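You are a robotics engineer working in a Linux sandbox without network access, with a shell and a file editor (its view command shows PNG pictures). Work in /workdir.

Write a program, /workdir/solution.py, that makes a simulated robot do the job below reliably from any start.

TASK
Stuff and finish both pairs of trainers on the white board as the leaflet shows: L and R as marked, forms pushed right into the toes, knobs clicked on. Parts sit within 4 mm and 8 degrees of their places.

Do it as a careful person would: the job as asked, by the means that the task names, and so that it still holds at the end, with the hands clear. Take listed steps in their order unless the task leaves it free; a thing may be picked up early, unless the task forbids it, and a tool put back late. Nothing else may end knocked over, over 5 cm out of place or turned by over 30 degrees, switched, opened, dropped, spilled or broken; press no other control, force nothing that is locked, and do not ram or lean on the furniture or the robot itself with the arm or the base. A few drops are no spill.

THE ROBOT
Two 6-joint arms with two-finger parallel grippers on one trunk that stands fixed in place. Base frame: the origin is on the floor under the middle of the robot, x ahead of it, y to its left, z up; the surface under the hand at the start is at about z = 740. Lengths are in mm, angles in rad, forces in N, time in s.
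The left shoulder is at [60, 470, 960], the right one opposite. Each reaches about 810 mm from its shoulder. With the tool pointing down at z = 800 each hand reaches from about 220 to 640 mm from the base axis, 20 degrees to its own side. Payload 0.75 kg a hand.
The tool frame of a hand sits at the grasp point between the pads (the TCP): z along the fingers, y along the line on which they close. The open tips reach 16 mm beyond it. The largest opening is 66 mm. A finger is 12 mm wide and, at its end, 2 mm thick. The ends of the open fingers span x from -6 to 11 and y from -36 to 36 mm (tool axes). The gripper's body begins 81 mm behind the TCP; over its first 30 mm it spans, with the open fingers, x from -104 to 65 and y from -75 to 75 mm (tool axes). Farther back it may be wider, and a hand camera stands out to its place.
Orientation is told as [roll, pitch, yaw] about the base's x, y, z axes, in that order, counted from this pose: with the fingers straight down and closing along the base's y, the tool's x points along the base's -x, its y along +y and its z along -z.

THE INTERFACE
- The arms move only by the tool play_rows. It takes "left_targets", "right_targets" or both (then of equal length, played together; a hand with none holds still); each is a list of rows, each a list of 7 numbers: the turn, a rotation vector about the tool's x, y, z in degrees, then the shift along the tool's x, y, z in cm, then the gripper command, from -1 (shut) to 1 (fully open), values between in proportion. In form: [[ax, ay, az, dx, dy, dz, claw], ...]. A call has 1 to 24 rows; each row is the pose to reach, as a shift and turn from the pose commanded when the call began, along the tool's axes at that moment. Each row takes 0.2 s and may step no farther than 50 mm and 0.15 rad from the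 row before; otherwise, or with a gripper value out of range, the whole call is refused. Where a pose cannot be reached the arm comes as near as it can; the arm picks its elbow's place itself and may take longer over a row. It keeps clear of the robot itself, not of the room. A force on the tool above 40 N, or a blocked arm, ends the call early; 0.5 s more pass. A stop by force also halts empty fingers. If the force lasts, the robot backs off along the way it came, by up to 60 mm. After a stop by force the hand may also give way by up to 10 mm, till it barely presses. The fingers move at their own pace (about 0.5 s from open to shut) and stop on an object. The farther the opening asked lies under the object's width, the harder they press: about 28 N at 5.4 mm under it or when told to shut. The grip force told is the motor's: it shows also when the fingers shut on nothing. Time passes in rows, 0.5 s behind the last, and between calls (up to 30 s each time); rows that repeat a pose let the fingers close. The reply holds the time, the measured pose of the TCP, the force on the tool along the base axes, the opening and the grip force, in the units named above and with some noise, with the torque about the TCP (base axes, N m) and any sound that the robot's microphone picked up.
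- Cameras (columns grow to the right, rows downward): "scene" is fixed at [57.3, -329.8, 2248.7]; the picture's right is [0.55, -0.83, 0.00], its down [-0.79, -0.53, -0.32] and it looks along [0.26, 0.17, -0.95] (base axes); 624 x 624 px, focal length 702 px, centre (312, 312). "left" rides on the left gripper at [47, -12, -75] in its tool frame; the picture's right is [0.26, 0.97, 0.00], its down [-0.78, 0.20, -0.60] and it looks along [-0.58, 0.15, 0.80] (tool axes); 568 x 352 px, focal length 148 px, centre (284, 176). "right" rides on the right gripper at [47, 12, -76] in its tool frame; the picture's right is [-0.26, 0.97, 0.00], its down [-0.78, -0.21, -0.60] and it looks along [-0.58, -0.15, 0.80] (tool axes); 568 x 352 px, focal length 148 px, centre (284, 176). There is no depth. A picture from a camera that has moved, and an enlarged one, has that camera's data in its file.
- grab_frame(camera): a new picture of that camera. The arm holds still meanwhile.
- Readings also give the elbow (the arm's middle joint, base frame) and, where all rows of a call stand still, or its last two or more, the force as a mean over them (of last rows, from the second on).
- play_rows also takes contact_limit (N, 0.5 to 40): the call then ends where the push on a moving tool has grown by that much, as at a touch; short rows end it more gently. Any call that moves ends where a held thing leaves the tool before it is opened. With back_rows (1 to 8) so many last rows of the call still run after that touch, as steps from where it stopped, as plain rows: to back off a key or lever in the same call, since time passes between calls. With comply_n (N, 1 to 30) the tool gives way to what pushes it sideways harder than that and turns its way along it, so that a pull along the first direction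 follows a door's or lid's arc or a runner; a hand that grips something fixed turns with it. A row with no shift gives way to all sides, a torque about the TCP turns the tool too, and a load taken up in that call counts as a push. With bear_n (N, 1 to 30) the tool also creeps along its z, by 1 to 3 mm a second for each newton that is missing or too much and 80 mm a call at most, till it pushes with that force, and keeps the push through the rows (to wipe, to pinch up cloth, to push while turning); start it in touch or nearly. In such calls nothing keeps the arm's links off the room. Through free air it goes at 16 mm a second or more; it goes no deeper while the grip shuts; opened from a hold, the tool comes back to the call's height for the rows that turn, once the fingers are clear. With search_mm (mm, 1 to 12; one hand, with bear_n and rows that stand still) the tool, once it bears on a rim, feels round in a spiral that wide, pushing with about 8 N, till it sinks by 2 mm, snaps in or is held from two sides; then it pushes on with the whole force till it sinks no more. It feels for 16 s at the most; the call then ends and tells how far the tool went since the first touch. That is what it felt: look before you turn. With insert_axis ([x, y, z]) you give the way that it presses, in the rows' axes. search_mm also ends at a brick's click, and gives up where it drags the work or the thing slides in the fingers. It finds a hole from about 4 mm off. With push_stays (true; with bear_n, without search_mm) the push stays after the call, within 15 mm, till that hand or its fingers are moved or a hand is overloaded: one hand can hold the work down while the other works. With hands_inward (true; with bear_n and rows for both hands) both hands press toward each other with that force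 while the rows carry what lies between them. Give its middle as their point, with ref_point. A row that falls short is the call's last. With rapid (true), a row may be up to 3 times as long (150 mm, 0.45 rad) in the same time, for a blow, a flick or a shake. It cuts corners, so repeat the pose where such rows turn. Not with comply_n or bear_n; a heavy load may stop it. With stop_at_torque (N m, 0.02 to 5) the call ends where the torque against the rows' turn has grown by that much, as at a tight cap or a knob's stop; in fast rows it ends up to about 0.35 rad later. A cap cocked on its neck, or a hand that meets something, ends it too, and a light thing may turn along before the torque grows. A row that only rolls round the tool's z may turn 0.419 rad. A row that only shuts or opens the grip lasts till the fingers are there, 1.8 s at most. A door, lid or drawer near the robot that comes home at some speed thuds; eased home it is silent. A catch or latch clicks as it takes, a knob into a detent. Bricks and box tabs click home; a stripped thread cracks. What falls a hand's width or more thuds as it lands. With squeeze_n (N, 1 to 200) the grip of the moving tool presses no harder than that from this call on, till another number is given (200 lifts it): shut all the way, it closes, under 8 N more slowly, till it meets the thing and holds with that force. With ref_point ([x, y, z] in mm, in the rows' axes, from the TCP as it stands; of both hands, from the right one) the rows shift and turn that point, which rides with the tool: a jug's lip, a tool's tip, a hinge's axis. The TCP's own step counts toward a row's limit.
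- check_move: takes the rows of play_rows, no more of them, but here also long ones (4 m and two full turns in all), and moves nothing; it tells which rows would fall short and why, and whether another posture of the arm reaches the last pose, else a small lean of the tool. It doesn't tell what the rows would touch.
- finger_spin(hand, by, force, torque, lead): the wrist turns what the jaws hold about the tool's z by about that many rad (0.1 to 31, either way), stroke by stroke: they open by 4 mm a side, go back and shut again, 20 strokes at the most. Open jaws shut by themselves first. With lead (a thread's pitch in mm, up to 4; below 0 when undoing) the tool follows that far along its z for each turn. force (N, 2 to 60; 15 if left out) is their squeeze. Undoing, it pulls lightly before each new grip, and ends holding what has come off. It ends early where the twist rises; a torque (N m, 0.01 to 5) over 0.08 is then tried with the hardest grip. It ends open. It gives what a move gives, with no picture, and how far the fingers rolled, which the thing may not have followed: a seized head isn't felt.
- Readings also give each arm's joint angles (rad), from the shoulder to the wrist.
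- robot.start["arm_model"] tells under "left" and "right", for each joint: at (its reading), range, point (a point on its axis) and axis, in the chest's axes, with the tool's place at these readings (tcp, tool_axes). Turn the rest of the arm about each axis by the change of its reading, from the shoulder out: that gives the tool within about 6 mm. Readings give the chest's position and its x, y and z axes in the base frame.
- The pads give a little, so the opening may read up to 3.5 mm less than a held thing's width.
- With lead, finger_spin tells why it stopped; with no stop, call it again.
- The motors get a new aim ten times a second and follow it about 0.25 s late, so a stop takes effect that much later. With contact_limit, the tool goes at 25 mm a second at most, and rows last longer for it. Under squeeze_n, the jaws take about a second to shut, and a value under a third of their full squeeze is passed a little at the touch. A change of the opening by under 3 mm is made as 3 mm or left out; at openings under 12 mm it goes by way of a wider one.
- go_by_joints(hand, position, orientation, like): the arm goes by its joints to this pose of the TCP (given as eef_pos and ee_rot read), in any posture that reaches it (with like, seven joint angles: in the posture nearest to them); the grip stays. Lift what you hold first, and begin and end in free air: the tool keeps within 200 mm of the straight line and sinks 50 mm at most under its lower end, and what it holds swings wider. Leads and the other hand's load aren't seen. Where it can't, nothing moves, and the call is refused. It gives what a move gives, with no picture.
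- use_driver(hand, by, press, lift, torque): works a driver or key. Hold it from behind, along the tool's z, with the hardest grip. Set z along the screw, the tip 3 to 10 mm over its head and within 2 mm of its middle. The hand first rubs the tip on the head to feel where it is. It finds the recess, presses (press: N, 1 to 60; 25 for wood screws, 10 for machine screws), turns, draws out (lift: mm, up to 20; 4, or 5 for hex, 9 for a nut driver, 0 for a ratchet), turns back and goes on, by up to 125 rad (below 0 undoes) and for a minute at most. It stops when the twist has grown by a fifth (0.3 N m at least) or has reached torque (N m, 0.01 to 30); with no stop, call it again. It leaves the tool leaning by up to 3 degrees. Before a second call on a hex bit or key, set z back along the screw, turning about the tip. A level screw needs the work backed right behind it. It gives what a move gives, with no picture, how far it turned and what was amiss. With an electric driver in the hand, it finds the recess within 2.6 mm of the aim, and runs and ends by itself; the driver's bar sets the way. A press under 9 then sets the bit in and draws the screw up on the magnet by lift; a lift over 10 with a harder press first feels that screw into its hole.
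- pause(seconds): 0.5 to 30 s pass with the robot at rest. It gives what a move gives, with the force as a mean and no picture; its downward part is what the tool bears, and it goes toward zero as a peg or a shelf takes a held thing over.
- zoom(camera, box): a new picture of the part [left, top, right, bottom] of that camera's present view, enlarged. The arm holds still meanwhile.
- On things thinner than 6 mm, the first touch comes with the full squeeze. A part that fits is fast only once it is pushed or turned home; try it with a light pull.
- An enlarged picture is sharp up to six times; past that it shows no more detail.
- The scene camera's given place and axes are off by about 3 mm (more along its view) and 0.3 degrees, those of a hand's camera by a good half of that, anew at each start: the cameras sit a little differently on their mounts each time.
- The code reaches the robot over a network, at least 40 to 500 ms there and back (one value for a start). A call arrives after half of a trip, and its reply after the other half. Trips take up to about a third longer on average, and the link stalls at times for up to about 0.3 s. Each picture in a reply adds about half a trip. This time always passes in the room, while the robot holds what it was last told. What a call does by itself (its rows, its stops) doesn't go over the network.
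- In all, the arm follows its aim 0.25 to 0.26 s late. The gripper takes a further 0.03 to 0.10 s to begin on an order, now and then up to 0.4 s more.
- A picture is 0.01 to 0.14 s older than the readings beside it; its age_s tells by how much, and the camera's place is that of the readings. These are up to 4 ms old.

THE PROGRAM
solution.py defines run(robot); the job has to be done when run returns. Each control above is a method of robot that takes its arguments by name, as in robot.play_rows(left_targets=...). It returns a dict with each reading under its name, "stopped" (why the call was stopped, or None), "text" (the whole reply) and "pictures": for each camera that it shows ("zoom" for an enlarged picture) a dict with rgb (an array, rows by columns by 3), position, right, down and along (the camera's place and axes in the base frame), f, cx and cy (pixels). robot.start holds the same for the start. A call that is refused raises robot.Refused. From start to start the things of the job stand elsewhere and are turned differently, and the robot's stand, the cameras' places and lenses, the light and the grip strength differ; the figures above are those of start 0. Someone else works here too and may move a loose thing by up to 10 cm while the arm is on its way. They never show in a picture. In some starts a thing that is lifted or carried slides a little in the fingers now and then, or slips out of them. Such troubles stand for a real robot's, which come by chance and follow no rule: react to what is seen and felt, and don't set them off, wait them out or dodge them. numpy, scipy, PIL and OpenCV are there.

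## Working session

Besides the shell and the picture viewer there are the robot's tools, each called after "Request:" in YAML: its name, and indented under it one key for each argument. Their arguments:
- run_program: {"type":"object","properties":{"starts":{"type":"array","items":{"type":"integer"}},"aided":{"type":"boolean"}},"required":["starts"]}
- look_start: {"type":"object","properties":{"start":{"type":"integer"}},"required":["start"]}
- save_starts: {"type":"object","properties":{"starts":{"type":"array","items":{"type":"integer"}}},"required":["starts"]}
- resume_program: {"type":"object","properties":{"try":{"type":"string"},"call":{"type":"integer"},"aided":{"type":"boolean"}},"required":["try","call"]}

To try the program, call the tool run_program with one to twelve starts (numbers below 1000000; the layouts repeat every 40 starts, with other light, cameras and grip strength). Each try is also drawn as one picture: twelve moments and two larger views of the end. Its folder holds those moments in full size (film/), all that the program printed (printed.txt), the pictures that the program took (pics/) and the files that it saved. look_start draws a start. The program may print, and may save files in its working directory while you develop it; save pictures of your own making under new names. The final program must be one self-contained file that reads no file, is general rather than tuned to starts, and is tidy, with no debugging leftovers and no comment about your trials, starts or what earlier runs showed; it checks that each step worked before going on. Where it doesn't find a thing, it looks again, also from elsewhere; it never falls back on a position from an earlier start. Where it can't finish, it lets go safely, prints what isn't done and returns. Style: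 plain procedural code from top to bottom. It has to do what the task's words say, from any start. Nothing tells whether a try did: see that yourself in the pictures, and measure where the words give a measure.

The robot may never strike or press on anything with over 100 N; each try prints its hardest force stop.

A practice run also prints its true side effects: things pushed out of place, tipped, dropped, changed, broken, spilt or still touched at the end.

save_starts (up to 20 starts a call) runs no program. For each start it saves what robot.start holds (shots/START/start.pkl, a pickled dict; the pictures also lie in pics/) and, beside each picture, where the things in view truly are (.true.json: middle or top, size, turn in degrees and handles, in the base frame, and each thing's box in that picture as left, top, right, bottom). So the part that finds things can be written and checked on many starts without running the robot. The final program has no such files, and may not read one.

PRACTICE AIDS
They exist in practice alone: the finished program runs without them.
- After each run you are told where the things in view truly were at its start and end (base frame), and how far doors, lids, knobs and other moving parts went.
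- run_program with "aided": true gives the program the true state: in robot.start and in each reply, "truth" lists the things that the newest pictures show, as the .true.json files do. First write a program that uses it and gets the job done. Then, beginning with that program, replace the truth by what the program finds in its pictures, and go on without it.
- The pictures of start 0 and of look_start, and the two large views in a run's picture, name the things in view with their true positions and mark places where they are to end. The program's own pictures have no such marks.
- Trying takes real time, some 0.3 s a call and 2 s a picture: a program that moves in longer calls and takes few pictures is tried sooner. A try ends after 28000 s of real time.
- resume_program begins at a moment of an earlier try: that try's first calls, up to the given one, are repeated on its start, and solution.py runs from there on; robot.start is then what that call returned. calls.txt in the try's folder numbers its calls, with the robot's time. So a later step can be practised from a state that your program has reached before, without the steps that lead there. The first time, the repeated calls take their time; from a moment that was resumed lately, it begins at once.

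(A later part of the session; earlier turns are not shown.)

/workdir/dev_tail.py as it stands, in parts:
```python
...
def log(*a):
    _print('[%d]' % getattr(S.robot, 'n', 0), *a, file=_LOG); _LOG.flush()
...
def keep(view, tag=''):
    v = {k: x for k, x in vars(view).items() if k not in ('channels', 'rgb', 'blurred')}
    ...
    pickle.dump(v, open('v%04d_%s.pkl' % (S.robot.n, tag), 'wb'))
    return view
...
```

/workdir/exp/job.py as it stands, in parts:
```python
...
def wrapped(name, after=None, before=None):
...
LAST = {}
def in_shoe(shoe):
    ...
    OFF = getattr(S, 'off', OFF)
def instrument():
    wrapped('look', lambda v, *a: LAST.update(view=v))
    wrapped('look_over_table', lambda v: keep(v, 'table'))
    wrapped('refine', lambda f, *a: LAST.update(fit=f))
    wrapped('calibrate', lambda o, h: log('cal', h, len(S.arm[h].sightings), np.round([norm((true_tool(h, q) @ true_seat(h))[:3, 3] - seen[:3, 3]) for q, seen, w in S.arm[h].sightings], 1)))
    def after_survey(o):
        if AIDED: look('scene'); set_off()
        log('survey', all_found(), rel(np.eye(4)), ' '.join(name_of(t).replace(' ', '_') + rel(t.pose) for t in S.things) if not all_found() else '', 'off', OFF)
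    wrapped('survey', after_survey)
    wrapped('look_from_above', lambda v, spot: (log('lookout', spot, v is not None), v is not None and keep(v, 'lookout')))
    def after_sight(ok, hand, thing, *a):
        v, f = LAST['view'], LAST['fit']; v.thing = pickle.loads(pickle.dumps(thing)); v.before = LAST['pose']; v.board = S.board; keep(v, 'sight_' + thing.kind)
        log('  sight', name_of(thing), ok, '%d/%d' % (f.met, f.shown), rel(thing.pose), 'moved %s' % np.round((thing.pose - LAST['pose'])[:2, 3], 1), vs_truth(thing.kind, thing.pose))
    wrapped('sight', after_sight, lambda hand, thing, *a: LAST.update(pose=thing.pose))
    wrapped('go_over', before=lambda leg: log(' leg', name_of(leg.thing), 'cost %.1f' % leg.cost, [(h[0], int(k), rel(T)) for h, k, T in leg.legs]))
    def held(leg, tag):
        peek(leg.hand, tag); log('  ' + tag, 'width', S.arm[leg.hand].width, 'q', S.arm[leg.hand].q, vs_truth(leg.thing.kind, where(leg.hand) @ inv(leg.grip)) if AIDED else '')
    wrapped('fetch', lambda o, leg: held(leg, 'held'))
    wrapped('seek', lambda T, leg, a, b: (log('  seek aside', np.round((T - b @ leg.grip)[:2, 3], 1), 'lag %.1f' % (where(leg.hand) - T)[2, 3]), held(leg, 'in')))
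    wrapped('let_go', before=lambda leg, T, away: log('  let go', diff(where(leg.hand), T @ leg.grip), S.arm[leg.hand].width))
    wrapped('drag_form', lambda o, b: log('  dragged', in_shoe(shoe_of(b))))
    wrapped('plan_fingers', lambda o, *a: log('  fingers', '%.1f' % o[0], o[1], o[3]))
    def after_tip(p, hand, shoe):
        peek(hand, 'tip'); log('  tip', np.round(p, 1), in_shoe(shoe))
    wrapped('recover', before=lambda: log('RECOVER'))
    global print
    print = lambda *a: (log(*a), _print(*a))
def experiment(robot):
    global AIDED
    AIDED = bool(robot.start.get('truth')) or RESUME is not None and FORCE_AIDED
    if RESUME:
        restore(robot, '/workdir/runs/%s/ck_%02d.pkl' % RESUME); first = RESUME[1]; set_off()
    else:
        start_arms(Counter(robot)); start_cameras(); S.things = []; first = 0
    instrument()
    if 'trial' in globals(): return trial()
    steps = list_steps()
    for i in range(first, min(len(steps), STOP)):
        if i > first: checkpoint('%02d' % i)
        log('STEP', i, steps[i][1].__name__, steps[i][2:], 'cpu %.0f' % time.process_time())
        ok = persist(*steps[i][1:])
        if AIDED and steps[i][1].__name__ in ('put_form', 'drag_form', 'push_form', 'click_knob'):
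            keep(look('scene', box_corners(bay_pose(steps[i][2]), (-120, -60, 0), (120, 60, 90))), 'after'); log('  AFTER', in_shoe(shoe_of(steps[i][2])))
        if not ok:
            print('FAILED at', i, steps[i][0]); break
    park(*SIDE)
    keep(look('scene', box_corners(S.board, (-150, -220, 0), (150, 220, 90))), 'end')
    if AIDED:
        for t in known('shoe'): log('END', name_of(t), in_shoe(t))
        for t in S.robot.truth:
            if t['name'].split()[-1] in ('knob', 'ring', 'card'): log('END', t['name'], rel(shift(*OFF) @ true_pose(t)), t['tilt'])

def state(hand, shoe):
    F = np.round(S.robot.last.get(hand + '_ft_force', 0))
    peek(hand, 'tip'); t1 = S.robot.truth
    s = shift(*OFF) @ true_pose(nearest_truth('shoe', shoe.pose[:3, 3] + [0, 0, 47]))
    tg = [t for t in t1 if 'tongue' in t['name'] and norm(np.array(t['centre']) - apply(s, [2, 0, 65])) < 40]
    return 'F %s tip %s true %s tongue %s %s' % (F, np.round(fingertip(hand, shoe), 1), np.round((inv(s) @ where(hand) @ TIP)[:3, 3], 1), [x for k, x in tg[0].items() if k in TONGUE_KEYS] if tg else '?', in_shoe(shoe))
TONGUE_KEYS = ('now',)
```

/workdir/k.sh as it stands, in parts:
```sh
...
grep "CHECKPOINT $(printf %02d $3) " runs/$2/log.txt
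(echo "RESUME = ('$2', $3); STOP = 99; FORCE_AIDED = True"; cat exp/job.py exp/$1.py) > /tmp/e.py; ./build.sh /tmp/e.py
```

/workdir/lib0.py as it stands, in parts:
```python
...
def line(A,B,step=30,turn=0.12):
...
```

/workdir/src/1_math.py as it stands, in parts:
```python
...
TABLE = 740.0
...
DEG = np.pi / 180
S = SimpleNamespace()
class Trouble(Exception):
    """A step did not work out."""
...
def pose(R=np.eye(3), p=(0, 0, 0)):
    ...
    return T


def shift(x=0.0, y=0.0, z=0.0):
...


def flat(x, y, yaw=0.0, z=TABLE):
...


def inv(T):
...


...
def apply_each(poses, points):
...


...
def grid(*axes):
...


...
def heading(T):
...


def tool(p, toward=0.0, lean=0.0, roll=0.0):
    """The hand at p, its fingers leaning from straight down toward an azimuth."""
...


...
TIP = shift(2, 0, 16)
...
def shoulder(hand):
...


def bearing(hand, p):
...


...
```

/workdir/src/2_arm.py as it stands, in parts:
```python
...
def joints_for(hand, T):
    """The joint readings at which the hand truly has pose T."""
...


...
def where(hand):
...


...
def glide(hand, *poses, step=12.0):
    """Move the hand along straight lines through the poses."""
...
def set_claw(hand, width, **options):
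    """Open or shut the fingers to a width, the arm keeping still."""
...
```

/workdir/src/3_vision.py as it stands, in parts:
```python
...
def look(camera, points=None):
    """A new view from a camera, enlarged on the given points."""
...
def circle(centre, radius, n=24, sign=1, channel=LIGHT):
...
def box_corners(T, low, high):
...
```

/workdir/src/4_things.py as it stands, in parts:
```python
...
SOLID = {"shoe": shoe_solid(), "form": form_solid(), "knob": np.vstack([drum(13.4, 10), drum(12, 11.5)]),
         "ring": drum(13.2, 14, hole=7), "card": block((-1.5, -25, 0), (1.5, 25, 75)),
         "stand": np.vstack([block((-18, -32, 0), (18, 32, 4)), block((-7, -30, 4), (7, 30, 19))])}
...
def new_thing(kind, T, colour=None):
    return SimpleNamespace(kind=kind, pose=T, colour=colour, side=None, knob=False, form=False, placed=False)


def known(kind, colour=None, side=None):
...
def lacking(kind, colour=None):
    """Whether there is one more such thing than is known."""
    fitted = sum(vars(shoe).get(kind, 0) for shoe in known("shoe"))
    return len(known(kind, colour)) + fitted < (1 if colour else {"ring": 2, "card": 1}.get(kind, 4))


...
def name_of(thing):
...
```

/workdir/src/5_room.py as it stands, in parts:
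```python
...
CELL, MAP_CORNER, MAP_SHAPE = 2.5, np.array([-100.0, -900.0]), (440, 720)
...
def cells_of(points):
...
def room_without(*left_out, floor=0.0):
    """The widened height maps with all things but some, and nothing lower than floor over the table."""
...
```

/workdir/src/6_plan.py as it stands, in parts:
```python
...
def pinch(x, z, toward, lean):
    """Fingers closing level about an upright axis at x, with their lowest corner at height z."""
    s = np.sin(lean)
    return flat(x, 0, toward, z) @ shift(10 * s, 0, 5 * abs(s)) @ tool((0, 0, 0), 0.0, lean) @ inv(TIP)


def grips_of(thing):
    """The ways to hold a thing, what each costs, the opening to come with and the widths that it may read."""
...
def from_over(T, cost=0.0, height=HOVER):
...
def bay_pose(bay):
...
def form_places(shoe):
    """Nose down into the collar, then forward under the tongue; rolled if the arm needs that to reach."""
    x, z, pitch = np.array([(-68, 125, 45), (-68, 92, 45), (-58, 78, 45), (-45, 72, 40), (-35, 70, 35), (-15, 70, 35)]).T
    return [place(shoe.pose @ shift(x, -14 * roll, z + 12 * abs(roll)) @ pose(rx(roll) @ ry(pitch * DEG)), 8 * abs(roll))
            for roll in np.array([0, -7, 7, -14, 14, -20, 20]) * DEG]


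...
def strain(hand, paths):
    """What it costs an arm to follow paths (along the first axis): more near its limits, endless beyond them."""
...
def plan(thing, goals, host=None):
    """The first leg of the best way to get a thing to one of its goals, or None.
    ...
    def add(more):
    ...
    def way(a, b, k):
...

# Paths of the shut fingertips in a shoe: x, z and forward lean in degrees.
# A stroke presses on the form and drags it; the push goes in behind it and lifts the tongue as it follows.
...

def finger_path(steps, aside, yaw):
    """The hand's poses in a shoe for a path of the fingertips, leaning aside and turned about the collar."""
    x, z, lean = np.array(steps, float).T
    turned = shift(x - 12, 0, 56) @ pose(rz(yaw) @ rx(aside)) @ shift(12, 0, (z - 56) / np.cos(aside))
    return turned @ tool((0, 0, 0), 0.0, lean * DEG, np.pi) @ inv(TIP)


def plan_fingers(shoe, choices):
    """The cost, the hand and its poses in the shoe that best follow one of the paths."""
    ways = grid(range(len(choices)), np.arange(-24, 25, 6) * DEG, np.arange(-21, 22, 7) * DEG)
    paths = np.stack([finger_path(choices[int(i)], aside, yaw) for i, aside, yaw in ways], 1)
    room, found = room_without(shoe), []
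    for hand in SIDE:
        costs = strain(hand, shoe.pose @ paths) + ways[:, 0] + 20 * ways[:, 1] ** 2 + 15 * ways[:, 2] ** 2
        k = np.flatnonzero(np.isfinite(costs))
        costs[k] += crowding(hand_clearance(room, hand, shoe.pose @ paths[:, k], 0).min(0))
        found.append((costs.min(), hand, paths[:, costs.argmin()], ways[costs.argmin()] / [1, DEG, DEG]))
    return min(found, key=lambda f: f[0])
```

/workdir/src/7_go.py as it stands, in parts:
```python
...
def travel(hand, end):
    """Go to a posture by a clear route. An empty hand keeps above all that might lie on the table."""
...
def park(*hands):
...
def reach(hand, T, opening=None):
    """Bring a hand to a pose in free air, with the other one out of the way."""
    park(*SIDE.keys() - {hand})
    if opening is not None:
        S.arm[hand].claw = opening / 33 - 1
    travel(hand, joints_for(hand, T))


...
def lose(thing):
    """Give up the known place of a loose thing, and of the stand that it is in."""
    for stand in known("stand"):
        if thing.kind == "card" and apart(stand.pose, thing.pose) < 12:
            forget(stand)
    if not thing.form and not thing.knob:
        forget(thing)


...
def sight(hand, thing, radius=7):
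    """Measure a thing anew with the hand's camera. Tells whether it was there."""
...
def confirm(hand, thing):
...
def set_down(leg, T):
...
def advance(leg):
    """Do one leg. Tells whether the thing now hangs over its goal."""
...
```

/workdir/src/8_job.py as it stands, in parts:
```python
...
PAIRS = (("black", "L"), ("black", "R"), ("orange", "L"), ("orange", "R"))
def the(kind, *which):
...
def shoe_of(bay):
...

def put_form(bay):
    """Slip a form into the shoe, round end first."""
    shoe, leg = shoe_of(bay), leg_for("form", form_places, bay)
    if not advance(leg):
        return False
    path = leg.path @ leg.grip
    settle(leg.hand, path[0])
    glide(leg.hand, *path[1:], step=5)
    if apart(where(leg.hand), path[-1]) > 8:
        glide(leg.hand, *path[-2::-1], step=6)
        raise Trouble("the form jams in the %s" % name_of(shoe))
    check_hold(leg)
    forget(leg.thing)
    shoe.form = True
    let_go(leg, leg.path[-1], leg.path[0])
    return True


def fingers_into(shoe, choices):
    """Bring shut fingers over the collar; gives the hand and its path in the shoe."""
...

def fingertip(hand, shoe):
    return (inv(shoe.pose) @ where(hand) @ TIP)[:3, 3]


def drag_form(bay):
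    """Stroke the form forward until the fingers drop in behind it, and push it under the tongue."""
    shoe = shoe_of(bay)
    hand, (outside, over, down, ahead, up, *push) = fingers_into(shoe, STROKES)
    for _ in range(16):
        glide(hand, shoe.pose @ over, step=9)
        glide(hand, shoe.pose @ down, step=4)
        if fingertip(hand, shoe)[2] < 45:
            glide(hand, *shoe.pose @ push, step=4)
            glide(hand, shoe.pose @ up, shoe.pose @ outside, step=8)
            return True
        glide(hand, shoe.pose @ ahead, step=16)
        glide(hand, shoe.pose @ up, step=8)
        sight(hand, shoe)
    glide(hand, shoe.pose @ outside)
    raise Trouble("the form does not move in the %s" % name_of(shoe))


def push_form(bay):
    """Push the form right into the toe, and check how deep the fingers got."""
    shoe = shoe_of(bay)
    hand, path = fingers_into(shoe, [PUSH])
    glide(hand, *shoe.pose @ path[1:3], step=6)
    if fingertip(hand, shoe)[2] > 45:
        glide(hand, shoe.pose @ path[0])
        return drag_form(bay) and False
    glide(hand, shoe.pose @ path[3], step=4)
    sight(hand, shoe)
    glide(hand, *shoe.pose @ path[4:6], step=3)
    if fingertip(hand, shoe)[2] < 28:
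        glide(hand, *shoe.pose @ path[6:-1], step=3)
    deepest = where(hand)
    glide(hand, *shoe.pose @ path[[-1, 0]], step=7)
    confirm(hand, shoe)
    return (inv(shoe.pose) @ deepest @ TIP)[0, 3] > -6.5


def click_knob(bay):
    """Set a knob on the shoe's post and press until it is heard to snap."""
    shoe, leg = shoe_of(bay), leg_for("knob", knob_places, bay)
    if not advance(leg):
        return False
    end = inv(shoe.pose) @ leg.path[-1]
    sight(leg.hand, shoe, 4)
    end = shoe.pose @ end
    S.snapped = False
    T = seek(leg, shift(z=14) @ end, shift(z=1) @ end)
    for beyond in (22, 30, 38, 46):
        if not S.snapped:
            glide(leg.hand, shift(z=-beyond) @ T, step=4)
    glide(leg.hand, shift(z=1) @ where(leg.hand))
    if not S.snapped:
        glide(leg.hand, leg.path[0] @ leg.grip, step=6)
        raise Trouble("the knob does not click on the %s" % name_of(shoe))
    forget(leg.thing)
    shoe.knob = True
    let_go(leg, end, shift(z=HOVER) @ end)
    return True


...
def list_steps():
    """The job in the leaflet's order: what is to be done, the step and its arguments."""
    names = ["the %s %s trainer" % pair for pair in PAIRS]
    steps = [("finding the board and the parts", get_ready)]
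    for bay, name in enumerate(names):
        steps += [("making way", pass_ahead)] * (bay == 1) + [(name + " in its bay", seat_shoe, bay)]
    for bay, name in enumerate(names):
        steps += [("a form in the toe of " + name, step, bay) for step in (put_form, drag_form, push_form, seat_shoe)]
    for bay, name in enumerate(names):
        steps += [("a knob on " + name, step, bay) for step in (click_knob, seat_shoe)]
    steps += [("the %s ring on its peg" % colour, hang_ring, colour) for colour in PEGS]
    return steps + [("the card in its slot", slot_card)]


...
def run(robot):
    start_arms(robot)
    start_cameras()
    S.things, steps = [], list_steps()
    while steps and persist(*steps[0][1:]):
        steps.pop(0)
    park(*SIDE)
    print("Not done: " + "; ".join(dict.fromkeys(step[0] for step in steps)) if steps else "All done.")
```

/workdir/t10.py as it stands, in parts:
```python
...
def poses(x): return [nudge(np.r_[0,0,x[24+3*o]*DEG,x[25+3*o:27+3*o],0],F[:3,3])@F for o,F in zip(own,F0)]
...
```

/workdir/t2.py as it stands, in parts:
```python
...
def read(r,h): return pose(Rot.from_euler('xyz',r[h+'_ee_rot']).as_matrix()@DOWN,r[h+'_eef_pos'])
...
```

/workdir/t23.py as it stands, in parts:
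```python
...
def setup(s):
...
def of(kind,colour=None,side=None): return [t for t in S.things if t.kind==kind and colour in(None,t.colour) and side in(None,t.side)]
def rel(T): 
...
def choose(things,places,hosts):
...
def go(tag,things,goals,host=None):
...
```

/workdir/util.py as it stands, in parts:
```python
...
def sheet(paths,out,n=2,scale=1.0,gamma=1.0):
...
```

View /workdir/start0/pics/000_scene.png

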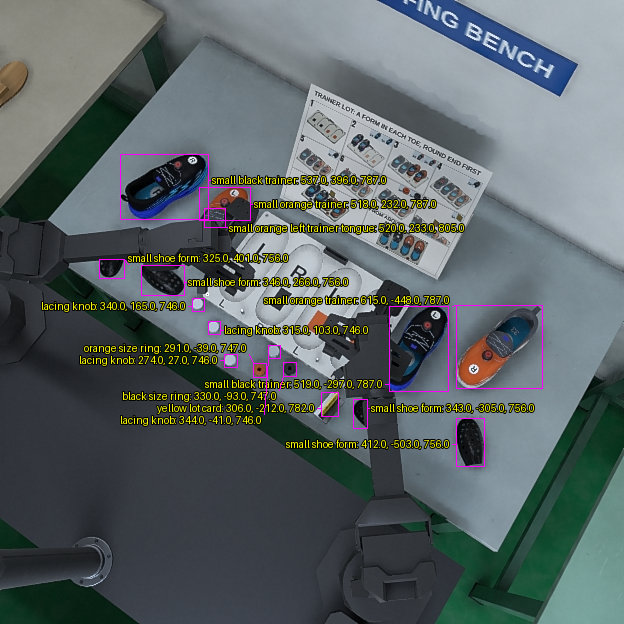

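```bash
cd /workdir && cat dev_tail.py; ls runs | tail -12; cat t42.py; cat t23.py; cat sh.py
```

```text
# ================================================================ DEV ONLY
import pickle, time, traceback, os, glob
np.set_printoptions(precision=2, suppress=True, linewidth=180)
_LOG = open('log.txt', 'w'); _print = print
def log(*a):
    _print('[%d]' % getattr(S.robot, 'n', 0), *a, file=_LOG); _LOG.flush()
def show(T):
    return '(%.1f %.1f %.1f | %s)' % (*T[:3, 3], np.round(Rotation.from_matrix(T[:3, :3]).as_euler('xyz', degrees=True), 1))
def diff(A, B):
    return 'dp %s dr %s' % (np.round(A[:3, 3] - B[:3, 3], 1), np.round(rotvec(A @ inv(B)) / DEG, 1))
class Counter:
    def __init__(self, robot, n=0):
        self.r, self.n, self.start, self.Refused, self.truth, self.clock = robot, n, robot.start, robot.Refused, robot.start.get('truth'), 0
        self.last = robot.start
    def __getattr__(self, name):
        f = getattr(self.r, name)
        def call(**k):
            self.n += 1
            out = f(**k)
            if out.get('truth'): self.truth = out['truth']
            self.clock = out.get('clock', self.clock); self.last = out if 'left_ft_force' in out else self.last
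            return out
        return call
def checkpoint(name):
    d = {k: v for k, v in vars(S).items() if k not in ('robot', 'whole')}; d['whole'] = {n: SimpleNamespace(**{**vars(v), 'rgb': None, 'channels': None, 'free': None}) for n, v in S.whole.items()}
    pickle.dump((S.robot.n, d), open('ck_%s.pkl' % name, 'wb'))
    log('CHECKPOINT', name, 'call', S.robot.n, 'clock', S.robot.clock)
def restore(robot, path):
    n, d = pickle.load(open(path, 'rb'))
    vars(S).update(d); S.robot = Counter(robot, n)
    for a in S.arm.values(): a.load = getattr(a, 'load', 0)
KEPT = []
def keep(view, tag=''):
    v = {k: x for k, x in vars(view).items() if k not in ('channels', 'rgb', 'blurred')}
    v['rgb'] = np.clip(view.rgb, 0, 255).astype(np.uint8); v['tag'] = tag; v['call'] = S.robot.n; v['truth'] = S.robot.truth
    pickle.dump(v, open('v%04d_%s.pkl' % (S.robot.n, tag), 'wb'))
    return view
def true_pose(t):
    return flat(*t['centre'][:2], (t['yaw'] + 90) * DEG, t['foot_top_z'][0])
def truths(name):
    return [t for t in S.robot.truth if t['name'].endswith(name)]
def run(robot):
    try:
        experiment(robot)
    except BaseException:
        _print(traceback.format_exc(), file=_LOG); _LOG.flush()
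        _print(traceback.format_exc()[-300:])

049_start4
050_start4
051_start4
052_start0
052_start11
052_start4
052_start5
052_start8
052_start9
053_start8
054_start8
055_start8
exec(open('/workdir/t23.py').read().split("if __name__")[0])
def finish(s):
    setup(s)
    for i,(c,d) in enumerate(PAIRS):
        sh=of('shoe',c,d)[0]; sh.pose=bay_pose(i); sh.knob=True
    S.things=[t for t in S.things if t.kind not in('form','knob')]
def why(thing,goals):
    g=grips_of(thing); room=room_without(thing)
    for hand in SIDE:
        def ok(spot):
            P=spot.path[:,None]@g.poses; c=strain(hand,P); k=np.isfinite(c)
            gap=np.full(len(c),-99.); gap[k]=hand_clearance(room,hand,P[1:,k],g.opening).min(0) if k.any() else 0
            return k,gap
        k,gap=ok(from_over(thing.pose)); pick=gap>2.4
        G=[ok(x) for x in goals]; kk=np.any([a for a,b in G],0); gg=np.max([b for a,b in G],0)
        print(' ',hand,'pick reach',k.sum(),'clear',pick.sum(),'best %.1f'%gap.max(),'| goal reach',kk.sum(),'clear',(gg>2.4).sum(),'best %.1f'%gg.max(),'| both',(pick&(gg>2.4)).sum())
if __name__=='__main__':
  for s in (2,17):
    finish(s); r=of('ring','orange')[0]; print(s,rel(r.pose),[ (name_of(t),rel(t.pose)) for t in S.things if t.kind in('card','ring')]); why(r,ring_places('orange'))
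  for s in (3,6,14,16,12,18):
    finish(s); S.things=[t for t in S.things if t.kind!='ring']; r=of('card')[0]; print(s,S.board[:2,3].round(),rel(r.pose)); why(r,card_places())
"offline dry run of the planner"
exec(open('/workdir/off.py').read())
import time
L=pickle.load(open('/workdir/w/layouts.pkl','rb'))
def setup(s):
    S.board,T=L[s]; S.arm={h:SimpleNamespace(errors=np.zeros(18)) for h in SIDE}; S.things=[]; S.room=bare_room()
    for t in T:
        k={'trainer':'shoe'}.get(t['name'].split()[-1],t['name'].split()[-1])
        if k in('tongue','stand'): continue
        th=new_thing(k,true_pose(t),'orange' if 'orange' in t['name'] else 'black' if 'black' in t['name'] else None)
        S.things.append(th)
        if k=='card': S.things.append(new_thing('stand',shift(z=-5)@th.pose))
    sh=sorted([t for t in S.things if t.kind=='shoe'],key=lambda t:-t.pose[1,3])
    for t,side in zip(sh,'RLLR'): t.side=side
def of(kind,colour=None,side=None): return [t for t in S.things if t.kind==kind and colour in(None,t.colour) and side in(None,t.side)]
def rel(T): 
    D=inv(S.board)@T; return '%d,%d,%d@%d'%(D[0,3],D[1,3],D[2,3],heading(D)/DEG)
from scipy.optimize import linear_sum_assignment
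def choose(things,places,hosts):
    P=[[plan(t,places(h),h) for t in things] for h in hosts]
    C=np.array([[p.cost if p else 30+30*(i==0) for p in r] for i,r in enumerate(P)])
    return [things[linear_sum_assignment(C)[1][0]]]
def go(tag,things,goals,host=None):
    t=time.time(); ps=[p for p in (plan(th,goals,host) for th in things) if p]
    if not ps: out.append(tag+':FAIL'); th=things[0]; th.pose=goals[0].path[-1]; return th
    p=min(ps,key=lambda p:p.cost); p.thing.pose=p.legs[-1][2]
    gi=[i for i,g in enumerate(goals) if np.allclose(g.path[-1],p.legs[-1][2])][0]
    out.append('%s:%.1f %s'%(tag,p.cost,'>'.join(h[0]+str(k)+('(%s)'%rel(T) if VERB and i<len(p.legs)-1 else '') for i,(h,k,T) in enumerate(p.legs)))+(' g%d'%gi if tag[0] in'fcr' else '')+(' %.0fs'%(time.time()-t) if time.time()-t>4 else ''))
    return p.thing
VERB='-v' in sys.argv
if __name__=='__main__':
  for s in [int(a) for a in sys.argv[1:] if a!='-v']:
    setup(s); out=[]; t0=time.time()
    shoes=[of('shoe',c,d)[0] for c,d in(('black','L'),('black','R'),('orange','L'),('orange','R'))]
    for i,sh in enumerate(shoes): go('s%d'%i,[sh],[from_over(bay_pose(i))])
    out.append('\n  ')
    for i,sh in enumerate(shoes):
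        th=go('f%d'%i,choose(of('form'),form_places,shoes[i:]),form_places(sh),sh); S.things=[t for t in S.things if t is not th]
        a=plan_fingers(sh,STROKES); b=plan_fingers(sh,[PUSH]); out.append('[%.1f%s%s %.1f%s%s]'%(a[0],a[1][0],a[3].round().astype(int),b[0],b[1][0],b[3][1:].round().astype(int)))
    out.append('\n  ')
    for i,sh in enumerate(shoes):
        th=go('k%d'%i,choose(of('knob'),knob_places,shoes[i:]),knob_places(sh),sh); S.things=[t for t in S.things if t is not th]; sh.knob=True
    for c in PEGS: go('r'+c[0],of('ring',c),ring_places(c))
    go('c',of('card'),card_places())
    print(s,S.board[:2,3].round(),'%.0fs'%(time.time()-t0),' | '.join(out),flush=True)
"python3 sh.py cols scale RUN/vNNNN ... : sheet of kept views"
exec(open('/workdir/off.py').read())
ims=[]
for a in sys.argv[3:]:
  for p in sorted(glob.glob(f'/workdir/runs/{a}*.pkl')):
    v=getview(p); im=img(v,.6,mask='-m' in a)
    if im.shape[0]>400: im=cv2.resize(im,(568,568),interpolation=cv2.INTER_AREA)[108:460]
    ims.append(cv2.putText(im.copy(),p.split('/')[-2][4:]+' '+p.split('/')[-1][1:-4],(4,16),0,.55,(255,255,0),1))
util.sheet(ims,'/workdir/w/a.png',int(sys.argv[1]),float(sys.argv[2]))
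```

```bash
cd /workdir && cp -r src bak/src_2 && python3 - <<'EOF'
import re
p='src/7_go.py'; s=open(p).read()
s=s.replace('''    """Bring a hand to a pose in free air, with the other one out of the way."""
    park(*SIDE.keys() - {hand})
    if opening is not None:
        S.arm[hand].claw = opening / 33 - 1
    travel(hand, joints_for(hand, T))
''','''    """Bring a hand to a pose in free air, with the other one out of the way. The fingers widen only there."""
    arm = S.arm[hand]
    park(*SIDE.keys() - {hand})
    if opening is not None:
        arm.claw = min(arm.claw, opening / 33 - 1)
    travel(hand, joints_for(hand, T))
    if opening is not None and arm.claw < opening / 33 - 1:
        set_claw(hand, opening)
''')
open(p,'w').write(s)
p='src/6_plan.py'; s=open(p).read()
s=s.replace("np.array([0, -7, 7, -14, 14, -20, 20]) * DEG]","np.array([0, -7, 7]) * DEG]")
a=s.index("# Paths of the shut fingertips"); b=s.index("def finger_path")
s=s[:a]+'''# Paths of the shut fingertips in a shoe: x, y toward the little toe, z and forward lean in degrees.
# A stroke presses on the form and drags it. The push goes in behind it and lifts the tongue as it follows;
# off the middle, it steers the nose away from the big toe's corner.
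STROKES = [((-55, 0, 125, lean), (-62, 0, 58, lean), (-62, 0, 41, lean), (-31, 0, 45, lean), (-35, 0, 64, lean + 5),
            (-58, -5, 40, lean), (-50, -5, 36, lean + 3), (-27, -5, 36, 20)) for lean in (10, 1)]
PUSH = ((-44, 0, 90, 20), (-44, 0, 60, 20), (-44, -3, 41, 20), (-27, -5, 39, 20), (-30, -3, 39, 20), (-30, -2, 23, 18),
        (-21.5, -3, 22.3, 22), (-18, -4, 27.5, 26), (-14, -5, 33, 30), (-9.5, -5, 38.6, 34), (-4.3, -4, 44, 38),
        (-11, -2, 44, 37), (-3.5, -1, 42.5, 38), (-11, -1, 44, 37), (-35, 0, 48, 22))


'''+s[b:]
s=s.replace('''def finger_path(steps, aside, yaw):
    """The hand's poses in a shoe for a path of the fingertips, leaning aside and turned about the collar."""
    x, z, lean = np.array(steps, float).T
    turned = shift(x - 12, 0, 56) @''','''def finger_path(side, steps, aside, yaw):
    """The hand's poses in a shoe for a path of the fingertips, leaning aside and turned about the collar."""
    x, y, z, lean = np.array(steps, float).T
    turned = shift(x - 12, y if side == "L" else -y, 56) @''')
s=s.replace("finger_path(choices[int(i)], aside, yaw)","finger_path(shoe.side, choices[int(i)], aside, yaw)")
s+='''

def stuffing_cost(shoe, T):
    """What it would cost the arms to stuff a shoe that stood at pose T."""
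    now, shoe.pose = shoe.pose, T
    grips = grips_of(new_thing("form", T))
    cost = min(strain(hand, spot.path[:, None] @ grips.poses[:grips.finishing]).min() + spot.cost
               for hand in SIDE for spot in form_places(shoe))
    cost += plan_fingers(shoe, STROKES)[0] + plan_fingers(shoe, [PUSH])[0]
    shoe.pose = now
    return cost
'''
open(p,'w').write(s)
EOF
cat > t44.py <<'EOF'
exec(open('/workdir/t23.py').read().split("if __name__")[0])
for s in range(20):
    setup(s); shoes=[of('shoe',c,d)[0] for c,d in PAIRS]
    for i,sh in enumerate(shoes): sh.pose=bay_pose(i)
    o=[]
    for i,sh in enumerate(shoes):
        g=grips_of(new_thing('form',None))
        e=[min(strain(h,spot.path[:,None]@g.poses[:g.finishing]).min() for h in SIDE) for spot in form_places(sh)]
        a=plan_fingers(sh,STROKES); b=plan_fingers(sh,[PUSH])
        o.append('%4.1f/%4.1f %.1f%s%s %.1f%s%s'%(e[0],min(e[1:]),a[0],a[1][0],tuple(a[3].round().astype(int).tolist()),b[0],b[1][0],tuple(b[3][1:].round().astype(int).tolist())))
    print(s,S.board[:2,3].round(),' | '.join(x if not x.startswith(' 0.0') or '(0, 0, 0)' not in x else 'ok' for x in o).replace(', ',','))
EOF
python3 t44.py
```

```text
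0 [487. -28.] ok | ok | ok | ok
1 [437. -37.] ok | ok | ok | ok
2 [487.  68.] ok | ok | ok | ok
3 [587. -30.] ok |  inf/ inf infl(0,-24,-21) 6.6l(-18,-14) |  2.8/ 0.0 0.6r(0,6,0) 0.0r(0,0) | ok
4 [487.  18.] ok | ok | ok | ok
5 [537.  66.] ok | ok |  inf/ 0.3 1.1l(0,-12,7) 0.7l(-6,-7) | ok
6 [587.  15.] ok |  inf/ 0.6 1.7l(0,-12,-7) 0.5l(0,-7) |  inf/ inf 6.5r(0,24,14) 2.5r(12,14) | ok
7 [487.  72.] ok | ok | ok | ok
8 [487.  16.] ok | ok | ok | ok
9 [487. -86.] ok | ok | ok | ok
10 [487. 119.] ok | ok | ok | ok
11 [437. -40.] ok | ok | ok | ok
12 [587.  65.] ok | ok |  inf/ inf infl(0,-24,-21) infl(-24,-21) |  1.6/ 0.0 0.4r(0,6,0) 0.9r(0,14)
13 [537. 115.] ok | ok | ok |  1.2/ 0.0 0.3r(0,6,0) 0.5r(0,-7)
14 [587.  23.] ok |  inf/ 0.2 1.5l(0,-12,-7) 0.2l(0,0) |  inf/ inf infl(0,-24,-21) 3.2r(12,14) | ok
15 [537.  69.] ok | ok |  inf/ 0.2 1.1l(0,-12,-7) 0.6l(0,-7) | ok
16 [587.  12.] ok |  inf/ 1.0 2.0l(0,-12,-7) 0.6l(-6,-7) |  inf/ inf 6.0r(0,24,14) 2.6r(6,14) | ok
17 [537.  66.] ok | ok |  inf/ 0.4 1.1l(0,-12,-7) 0.7l(-6,-7) | ok
18 [587. -42.] ok |  inf/ inf infl(0,-24,-21) infl(-24,-21) |  0.6/ 0.0 0.3r(0,6,0) 0.0r(0,0) | ok
19 [487. 115.] ok | ok | ok | ok
```

```bash
cd /workdir && python3 - <<'EOF'
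p='src/6_plan.py'; s=open(p).read()
s+='''

def work_places(shoe):
    """Free places beside the board, the toe against its edge, for a shoe whose bay is too far to stuff it in."""
    x, side = grid((-60, -30, 0, 30, 60), (-1, 1)).T
    poses, body = S.board @ flat(x, 313 * side, -side * np.pi / 2), SOLID["shoe"][::11]
    free = room_without(shoe)[cells_of(apply_each(poses, body[body[:, 0] < 95]))][..., 4].max(1) < TABLE + 1
    return [from_over(T, stuffing_cost(shoe, T) + abs(ahead - 30) / 100) for T, ahead in zip(poses[free], x[free])]
'''
open(p,'w').write(s)

p='src/4_things.py'; s=open(p).read()
s=s.replace("side=None, knob=False, form=False, placed=False)","side=None, knob=False, placed=False)")
s=s.replace('''    fitted = sum(vars(shoe).get(kind, 0) for shoe in known("shoe"))
''','''    fitted = {"form": len(S.stuffed), "knob": sum(shoe.knob for shoe in known("shoe"))}.get(kind, 0)
''')
open(p,'w').write(s)
p='src/7_go.py'; s=open(p).read()
s=s.replace("    if not thing.form and not thing.knob:\n","    if not thing.knob:\n")
open(p,'w').write(s)
p='src/8_job.py'; s=open(p).read()
s=s.replace("    shoe.form = True\n","    S.stuffed.add(bay)\n")
s=s.replace("S.things, steps = [], list_steps()","S.things, S.stuffed, steps = [], set(), list_steps()")
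s=s.replace('''def put_form(bay):''','''def bring_near(bay):
    """Stand the shoe beside the board if the fingers cannot work well in its bay."""
    shoe = shoe_of(bay)
    if stuffing_cost(shoe, shoe.pose) < 5:
        return True
    leg = plan(shoe, work_places(shoe))
    shoe.placed = False
    if advance(leg):
        set_down(leg, leg.path[-1])
        confirm(leg.hand, shoe)
    return False


def put_form(bay):''')
s=s.replace("for step in (put_form, drag_form, push_form, seat_shoe)]","\n                  for step in (bring_near, put_form, drag_form, push_form, seat_shoe)]").replace("step, bay) \n","step, bay)\n")
a=s.index("def drag_form"); b=s.index("def click_knob")
s=s[:a]+'''def drag_form(bay):
    """Stroke the form forward until the fingers drop in behind it, and push it under the tongue."""
    shoe = shoe_of(bay)
    hand, (outside, over, down, ahead, up, *push) = fingers_into(shoe, STROKES)
    aside = -4 * np.sin(2 * (bearing(hand, shoe.pose[:3, 3]) - heading(shoe.pose)))
    for _ in range(16):
        glide(hand, shoe.pose @ over, step=9)
        glide(hand, shoe.pose @ down, step=4)
        start = fingertip(hand, shoe)
        if start[2] < 45:
            glide(hand, *shoe.pose @ push, step=4)
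            glide(hand, shoe.pose @ up, shoe.pose @ outside, step=8)
            return True
        glide(hand, shoe.pose @ shift(y=aside) @ ahead, step=16)
        aside -= np.clip(0.7 * (fingertip(hand, shoe) - start)[1], -2, 2)
        glide(hand, shoe.pose @ up, step=8)
        sight(hand, shoe)
    glide(hand, shoe.pose @ outside)
    raise Trouble("the form does not move in the %s" % name_of(shoe))


def push_form(bay):
    """Push the form right into the toe, and check how deep the fingers got."""
    shoe = shoe_of(bay)
    hand, path = fingers_into(shoe, [PUSH])
    glide(hand, *shoe.pose @ path[1:3], step=6)
    if fingertip(hand, shoe)[2] > 45:
        glide(hand, shoe.pose @ path[0])
        drag_form(bay)
        return False
    glide(hand, shoe.pose @ path[3], step=4)
    sight(hand, shoe)
    glide(hand, *shoe.pose @ path[4:6], step=3)
    if fingertip(hand, shoe)[2] < 28:
        glide(hand, *shoe.pose @ path[6:-2], step=3)
    deepest = where(hand)
    glide(hand, *shoe.pose @ path[[-2, -1, 0]], step=6)
    confirm(hand, shoe)
    return (inv(shoe.pose) @ deepest @ TIP)[0, 3] > -8.5


'''+s[b:]
open(p,'w').write(s)

p='exp/job.py'; s=open(p).read()
s=s.replace("S.things = []; first = 0","S.things = []; S.stuffed = set(); first = 0")
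s=s.replace("        if not ok:\n","""        if ok and AIDED and steps[i][1].__name__ == 'push_form': back_view(steps[i][2])
        if not ok:
""")
s=s.replace("def instrument():","""def back_view(bay):
    shoe = shoe_of(bay); hand = LAST['hand']
    for lean, z in ((15, 116), (30, 116)):
        try:
            reach(hand, shoe.pose @ tool((-60, 0, z), 0., lean * DEG), 66)
        except Trouble as e:
            log('no back view', e); continue
        v = look(hand, box_corners(shoe.pose, (-50, -40, 15), (85, 40, 75))); v.thing = pickle.loads(pickle.dumps(shoe)); keep(v, 'back'); log('  RESULT', bay, hand, in_shoe(shoe)); break
def instrument():
    wrapped('fingers_into', lambda o, *a: LAST.update(hand=o[0]))
    wrapped('fingertip', lambda p, hand, shoe: LAST.setdefault('tips', []).append('%.0f,%.0f,%.0f' % tuple(p)))
    wrapped('push_form', lambda o, b: log('  pushed', o, ' '.join(LAST.pop('tips', []))))""")
s=s.replace("wrapped('drag_form', lambda o, b: log('  dragged', in_shoe(shoe_of(b))))","wrapped('drag_form', lambda o, b: log('  dragged', ' '.join(LAST.pop('tips', [])), in_shoe(shoe_of(b))))")
open(p,'w').write(s)
p='src/8_job.py'; s=open(p).read()
s=s.replace('''def fingertip(hand, shoe):
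    return (inv(shoe.pose) @ where(hand) @ TIP)[:3, 3]''','''def fingertip(shoe, T):
    return (inv(shoe.pose) @ T @ TIP)[:3, 3]''').replace("fingertip(hand, shoe)","fingertip(shoe, where(hand))").replace("(inv(shoe.pose) @ deepest @ TIP)[0, 3] > -8.5","fingertip(shoe, deepest)[0] > -8.5")
open(p,'w').write(s)
EOF
sed -i 's/S.things=\[\]; S.room/S.things=[]; S.stuffed=set(); S.room/' t23.py
cat > t45.py <<'EOF'
exec(open('/workdir/t23.py').read().split("if __name__")[0])
VERB=True
for s in map(int,sys.argv[1:]):
    setup(s); out=[]; t0=time.time(); shoes=[of('shoe',c,d)[0] for c,d in PAIRS]
    for i,sh in enumerate(shoes): sh.pose=bay_pose(i)
    for i,sh in enumerate(shoes):
        far=stuffing_cost(sh,sh.pose)>=5
        if far: go('w%d'%i,[sh],work_places(sh)); out.append(rel(sh.pose))
        th=go('f%d'%i,choose(of('form'),form_places,shoes[i:]),form_places(sh),sh); S.things=[t for t in S.things if t is not th]
        if far:
            a=plan_fingers(sh,STROKES); b=plan_fingers(sh,[PUSH]); out.append('[%.1f%s%s %.1f%s%s]'%(a[0],a[1][0],a[3].round().astype(int),b[0],b[1][0],b[3][1:].round().astype(int)))
            go('s%d'%i,[sh],[from_over(bay_pose(i))])
    print(s,S.board[:2,3].round(),'%.0fs'%(time.time()-t0),' | '.join(out),flush=True)
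EOF
(python3 t45.py 3 5 6 12 13 > w/o1.txt 2>&1 &) ; python3 t45.py 14 15 16 17 18; cat w/o1.txt
```

```text
14 [587.  23.] 10s f0:3.5 l2 g0 | f1:6.6 l4 g1 | w2:FAIL | -60,-313,740@90 | f2:FAIL | [infl[  0 -24 -21] infl[-24 -21]] | s2:FAIL | f3:4.3 r4 g0
15 [537.  69.] 8s f0:3.0 l0 g0 | f1:6.2 l6(-167,250,0@29)>l0 g0 | f2:FAIL | f3:3.6 r2 g0
16 [587.  12.] 9s f0:3.5 l2 g0 | f1:7.0 l4 g1 | w2:FAIL | -60,-313,740@90 | f2:FAIL | [infl[  0 -24 -21] infl[-24 -21]] | s2:FAIL | f3:3.8 r2 g0
17 [537.  66.] 8s f0:3.0 l0 g0 | f1:3.0 l0 g0 | f2:FAIL | f3:3.5 r2 g0
18 [587. -42.] 11s f0:7.6 l6(-185,450,0@-120)>l4 g0 | w1:FAIL | -60,-313,740@90 | f1:FAIL | [infl[  0 -24 -21] infl[-24 -21]] | s1:FAIL | f2:5.3 r4 g2 | f3:3.0 r0 g0
3 [587. -30.] 9s f0:4.3 l4 g0 | w1:FAIL | -60,-313,740@90 | f1:FAIL | [infl[  0 -24 -21] infl[-24 -21]] | s1:FAIL | f2:5.4 r4 g2 | f3:3.3 r0 g0
5 [537.  66.] 8s f0:3.0 l0 g0 | f1:4.0 l0 g0 | f2:FAIL | f3:3.5 r2 g0
6 [587.  15.] 10s f0:3.5 l2 g0 | f1:6.3 l4 g1 | w2:FAIL | -60,-313,740@90 | f2:FAIL | [infl[  0 -24 -21] infl[-24 -21]] | s2:FAIL | f3:3.9 r2 g0
12 [587.  65.] 10s f0:4.4 l0 g0 | f1:4.3 l4 g0 | w2:FAIL | -60,-313,740@90 | f2:FAIL | [infl[  0 -24 -21] infl[-24 -21]] | s2:FAIL | f3:5.3 r4 g2
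13 [537. 115.] 9s f0:3.0 l0 g0 | f1:9.7 r0(-203,50,0@90)>l0 g0 | f2:7.3 l1 g1 | f3:5.3 r4 g2
```

```bash
cd /workdir && cat > t46.py <<'EOF'
exec(open('/workdir/t23.py').read().split("if __name__")[0])
ims=[]
for s in (5,15,17,14,3,12):
    setup(s); shoes=[of('shoe',c,d)[0] for c,d in PAIRS]
    for i,sh in enumerate(shoes): sh.pose=bay_pose(i)
    h=room_without()[...,0]-740
    im=cv2.applyColorMap(np.clip(h*2.5,0,255).astype(np.uint8),cv2.COLORMAP_TURBO)[...,::-1].copy()
    def px(p): return int((p[1]-MAP_CORNER[1])/CELL),int((p[0]-MAP_CORNER[0])/CELL)
    for hand in SIDE: cv2.circle(im,px(shoulder(hand)),int(603/CELL),(255,255,255),1)
    x=S.board[0,3]-235; cv2.line(im,px((x,-600)),px((x,600)),(255,255,0),1)
    ims.append(np.ascontiguousarray(im[130:360,110:610][::-1,::-1]))
    if s in(14,3,12):
        sh=shoes[1 if s==3 else 2]
        for w in work_places(sh):
            T=w.path[-1]; now=sh.pose; sh.pose=T; a=plan_fingers(sh,STROKES); b=plan_fingers(sh,[PUSH]); sh.pose=now
            print(s,rel(T),'%.1f'%w.cost,'%.1f %.1f'%(a[0],b[0]),a[3],b[3])
util.sheet(ims,'/workdir/w/a.png',2,1.0)
EOF
python3 t46.py
```

```text
14 -60,-313,740@90 inf inf inf [  0. -24. -21.] [  0. -24. -21.]
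14 -30,-313,740@90 inf inf inf [  0. -24. -21.] [  0. -24. -21.]
14 -30,313,740@-90 inf inf inf [  0. -24. -21.] [  0. -24. -21.]
14 0,-313,740@90 inf inf inf [  0. -24. -21.] [  0. -24. -21.]
14 0,313,740@-90 inf inf inf [  0. -24. -21.] [  0. -24. -21.]
14 30,-313,740@90 inf inf inf [  0. -24. -21.] [  0. -24. -21.]
14 30,313,740@-90 inf inf inf [  0. -24. -21.] [  0. -24. -21.]
14 60,-313,740@90 inf inf inf [  0. -24. -21.] [  0. -24. -21.]
14 60,313,740@-90 inf inf inf [  0. -24. -21.] [  0. -24. -21.]
3 -60,-313,740@90 inf inf inf [  0. -24. -21.] [  0. -24. -21.]
3 -30,-313,740@90 inf inf inf [  0. -24. -21.] [  0. -24. -21.]
3 -30,313,740@-90 inf inf inf [  0. -24. -21.] [  0. -24. -21.]
3 0,-313,740@90 inf inf inf [  0. -24. -21.] [  0. -24. -21.]
3 0,313,740@-90 inf inf inf [  0. -24. -21.] [  0. -24. -21.]
3 30,-313,740@90 inf inf inf [  0. -24. -21.] [  0. -24. -21.]
3 30,313,740@-90 inf inf inf [  0. -24. -21.] [  0. -24. -21.]
3 60,-313,740@90 inf inf inf [  0. -24. -21.] [  0. -24. -21.]
3 60,313,740@-90 inf inf inf [  0. -24. -21.] [  0. -24. -21.]
12 -60,-313,740@90 inf inf inf [  0. -24. -21.] [  0. -24. -21.]
12 -30,-313,740@90 inf inf inf [  0. -24. -21.] [  0. -24. -21.]
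12 0,-313,740@90 inf inf inf [  0. -24. -21.] [  0. -24. -21.]
12 0,313,740@-90 inf inf inf [  0. -24. -21.] [  0. -24. -21.]
12 30,-313,740@90 inf inf inf [  0. -24. -21.] [  0. -24. -21.]
12 30,313,740@-90 inf inf inf [  0. -24. -21.] [  0. -24. -21.]
12 60,-313,740@90 inf inf inf [  0. -24. -21.] [  0. -24. -21.]
12 60,313,740@-90 inf inf inf [  0. -24. -21.] [  0. -24. -21.]
```

View /workdir/w/a.png

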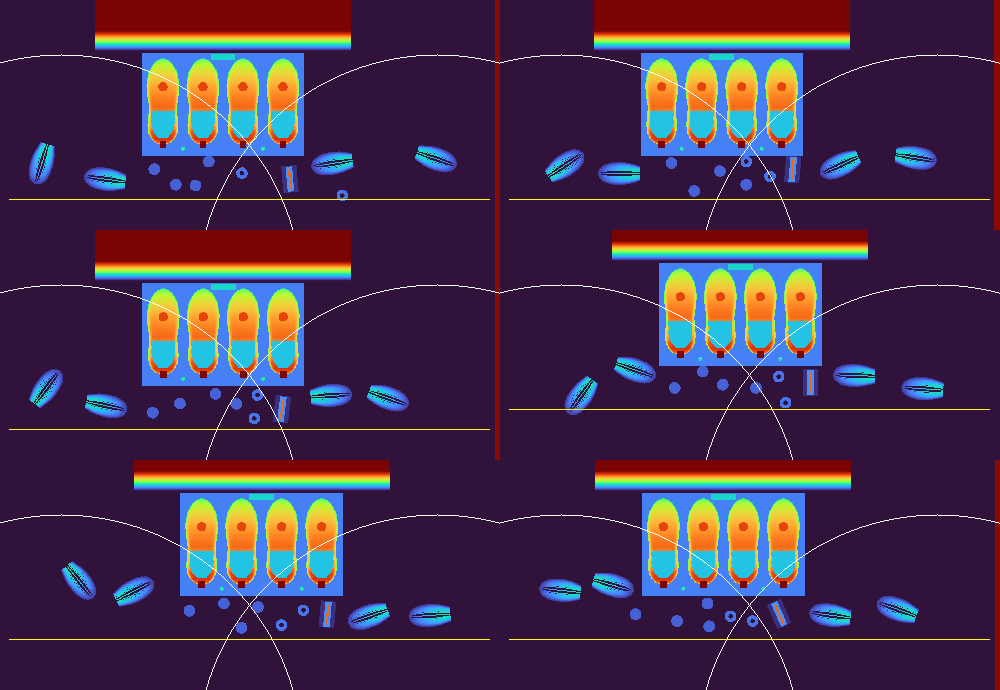

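```bash
cd /workdir && python3 - <<'EOF'
p='src/6_plan.py'; s=open(p).read()
a=s.index("def stuffing_cost")
s=s[:a]+'''def stuffing_cost(shoe, T):
    """What it would cost the arms to stuff a shoe that stood at pose T; endless if the fingers must lean far aside."""
    now, shoe.pose = shoe.pose, T
    fingers = plan_fingers(shoe, STROKES)[0] + plan_fingers(shoe, [PUSH])[0]
    legs = [plan(form, form_places(shoe), shoe) for form in known("form") if fingers < 4]
    shoe.pose = now
    return fingers + min([leg.cost for leg in legs if leg is not None], default=np.inf)


def work_places(shoe):
    """Free places beside the board, the toe against its edge, for a shoe that cannot be stuffed in its bay."""
    x, side = grid((-60, -20, 20, 60), (-1, 1)).T
    poses, body = S.board @ flat(x, 313 * side, -side * np.pi / 2, 0), SOLID["shoe"][::11]
    free = room_without(shoe)[cells_of(apply_each(poses, body[body[:, 0] < 95]))][..., 4].max(1) < TABLE + 1
    return [from_over(T, stuffing_cost(shoe, T)) for T in poses[free]]
'''
open(p,'w').write(s)
p='src/8_job.py'; s=open(p).read()
s=s.replace("    if stuffing_cost(shoe, shoe.pose) < 5:","    the(\"form\")\n    if np.isfinite(stuffing_cost(shoe, shoe.pose)):")
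open(p,'w').write(s)
EOF
sed -i 's/far=stuffing_cost(sh,sh.pose)>=5/far=not np.isfinite(stuffing_cost(sh,sh.pose))/' t45.py
(python3 t45.py 3 5 6 12 13 > w/o1.txt 2>&1 &) ; python3 t45.py 14 15 16 17 18; sleep 3; cat w/o1.txt
```

```text
14 [587.  23.] 16s f0:3.5 l2 g0 | f1:6.6 l4 g1 | w2:6.7 r28 | -60,-313,0@90 | f2:3.0 r0 g0 | [0.0r[0 0 0] 0.0r[0 0]] | s2:3.7 r28 | f3:4.3 r4 g0
15 [537.  69.] 17s f0:3.0 l0 g0 | f1:6.2 l6(-167,250,0@29)>l0 g0 | w2:7.2 r19 | 20,-313,0@90 | f2:3.0 r0 g0 | [0.0r[0 0 0] 0.0r[0 0]] | s2:4.2 r19 | f3:3.6 r2 g0
16 [587.  12.] 16s f0:3.5 l2 g0 | f1:7.0 l4 g1 | w2:6.9 r18 | -20,-313,0@90 | f2:4.2 r0 g0 | [0.0r[0 0 0] 0.0r[0 0]] | s2:3.9 r18 | f3:3.8 r2 g0
17 [537.  66.] 20s f0:3.0 l0 g0 | f1:3.0 l0 g0 | w2:7.1 r19 | 20,-313,0@90 | f2:3.0 r0 g0 | [0.0r[0 0 0] 0.0r[0 0]] | s2:4.1 r19 | f3:6.8 r6(-167,-250,0@0)>r2 g0
18 [587. -42.] 20s f0:7.6 l6(-185,450,0@-120)>l4 g0 | w1:8.3 l239 | -20,313,0@-90 | f1:3.0 l0 g0 | [0.0l[0 0 0] 0.0l[0 0]] | s1:5.3 l239 | f2:5.3 r4 g2 | f3:3.0 r0 g0
3 [587. -30.] 16s f0:4.3 l4 g0 | w1:10.6 l218(-45,300,0@-30)>l23 | 20,313,0@-90 | f1:3.3 l0 g0 | [0.0l[0 0 0] 0.0l[0 0]] | s1:7.0 l23(10,350,0@-30)>l218 | f2:5.4 r4 g2 | f3:3.3 r0 g0
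5 [537.  66.] 17s f0:3.0 l0 g0 | f1:4.0 l0 g0 | w2:6.7 r37 | -60,-313,0@90 | f2:3.0 r0 g0 | [0.0r[0 0 0] 0.0r[0 0]] | s2:3.7 r37 | f3:3.5 r2 g0
6 [587.  15.] 16s f0:3.5 l2 g0 | f1:6.3 l4 g1 | w2:6.7 r28 | -60,-313,0@90 | f2:3.0 r0 g0 | [0.0r[0 0 0] 0.0r[0 0]] | s2:3.7 r28 | f3:3.9 r2 g0
12 [587.  65.] 17s f0:4.4 l0 g0 | f1:4.3 l4 g0 | w2:12.1 r39(-45,-300,0@29)>r3 | -60,-313,0@90 | f2:3.0 r0 g0 | [0.0r[0 0 0] 0.0r[0 0]] | s2:8.7 r3(-45,-300,0@29)>r39 | f3:5.3 r4 g2
13 [537. 115.] 15s f0:3.0 l0 g0 | f1:9.7 r0(-203,50,0@90)>l0 g0 | f2:7.3 l1 g1 | f3:5.3 r4 g2
```

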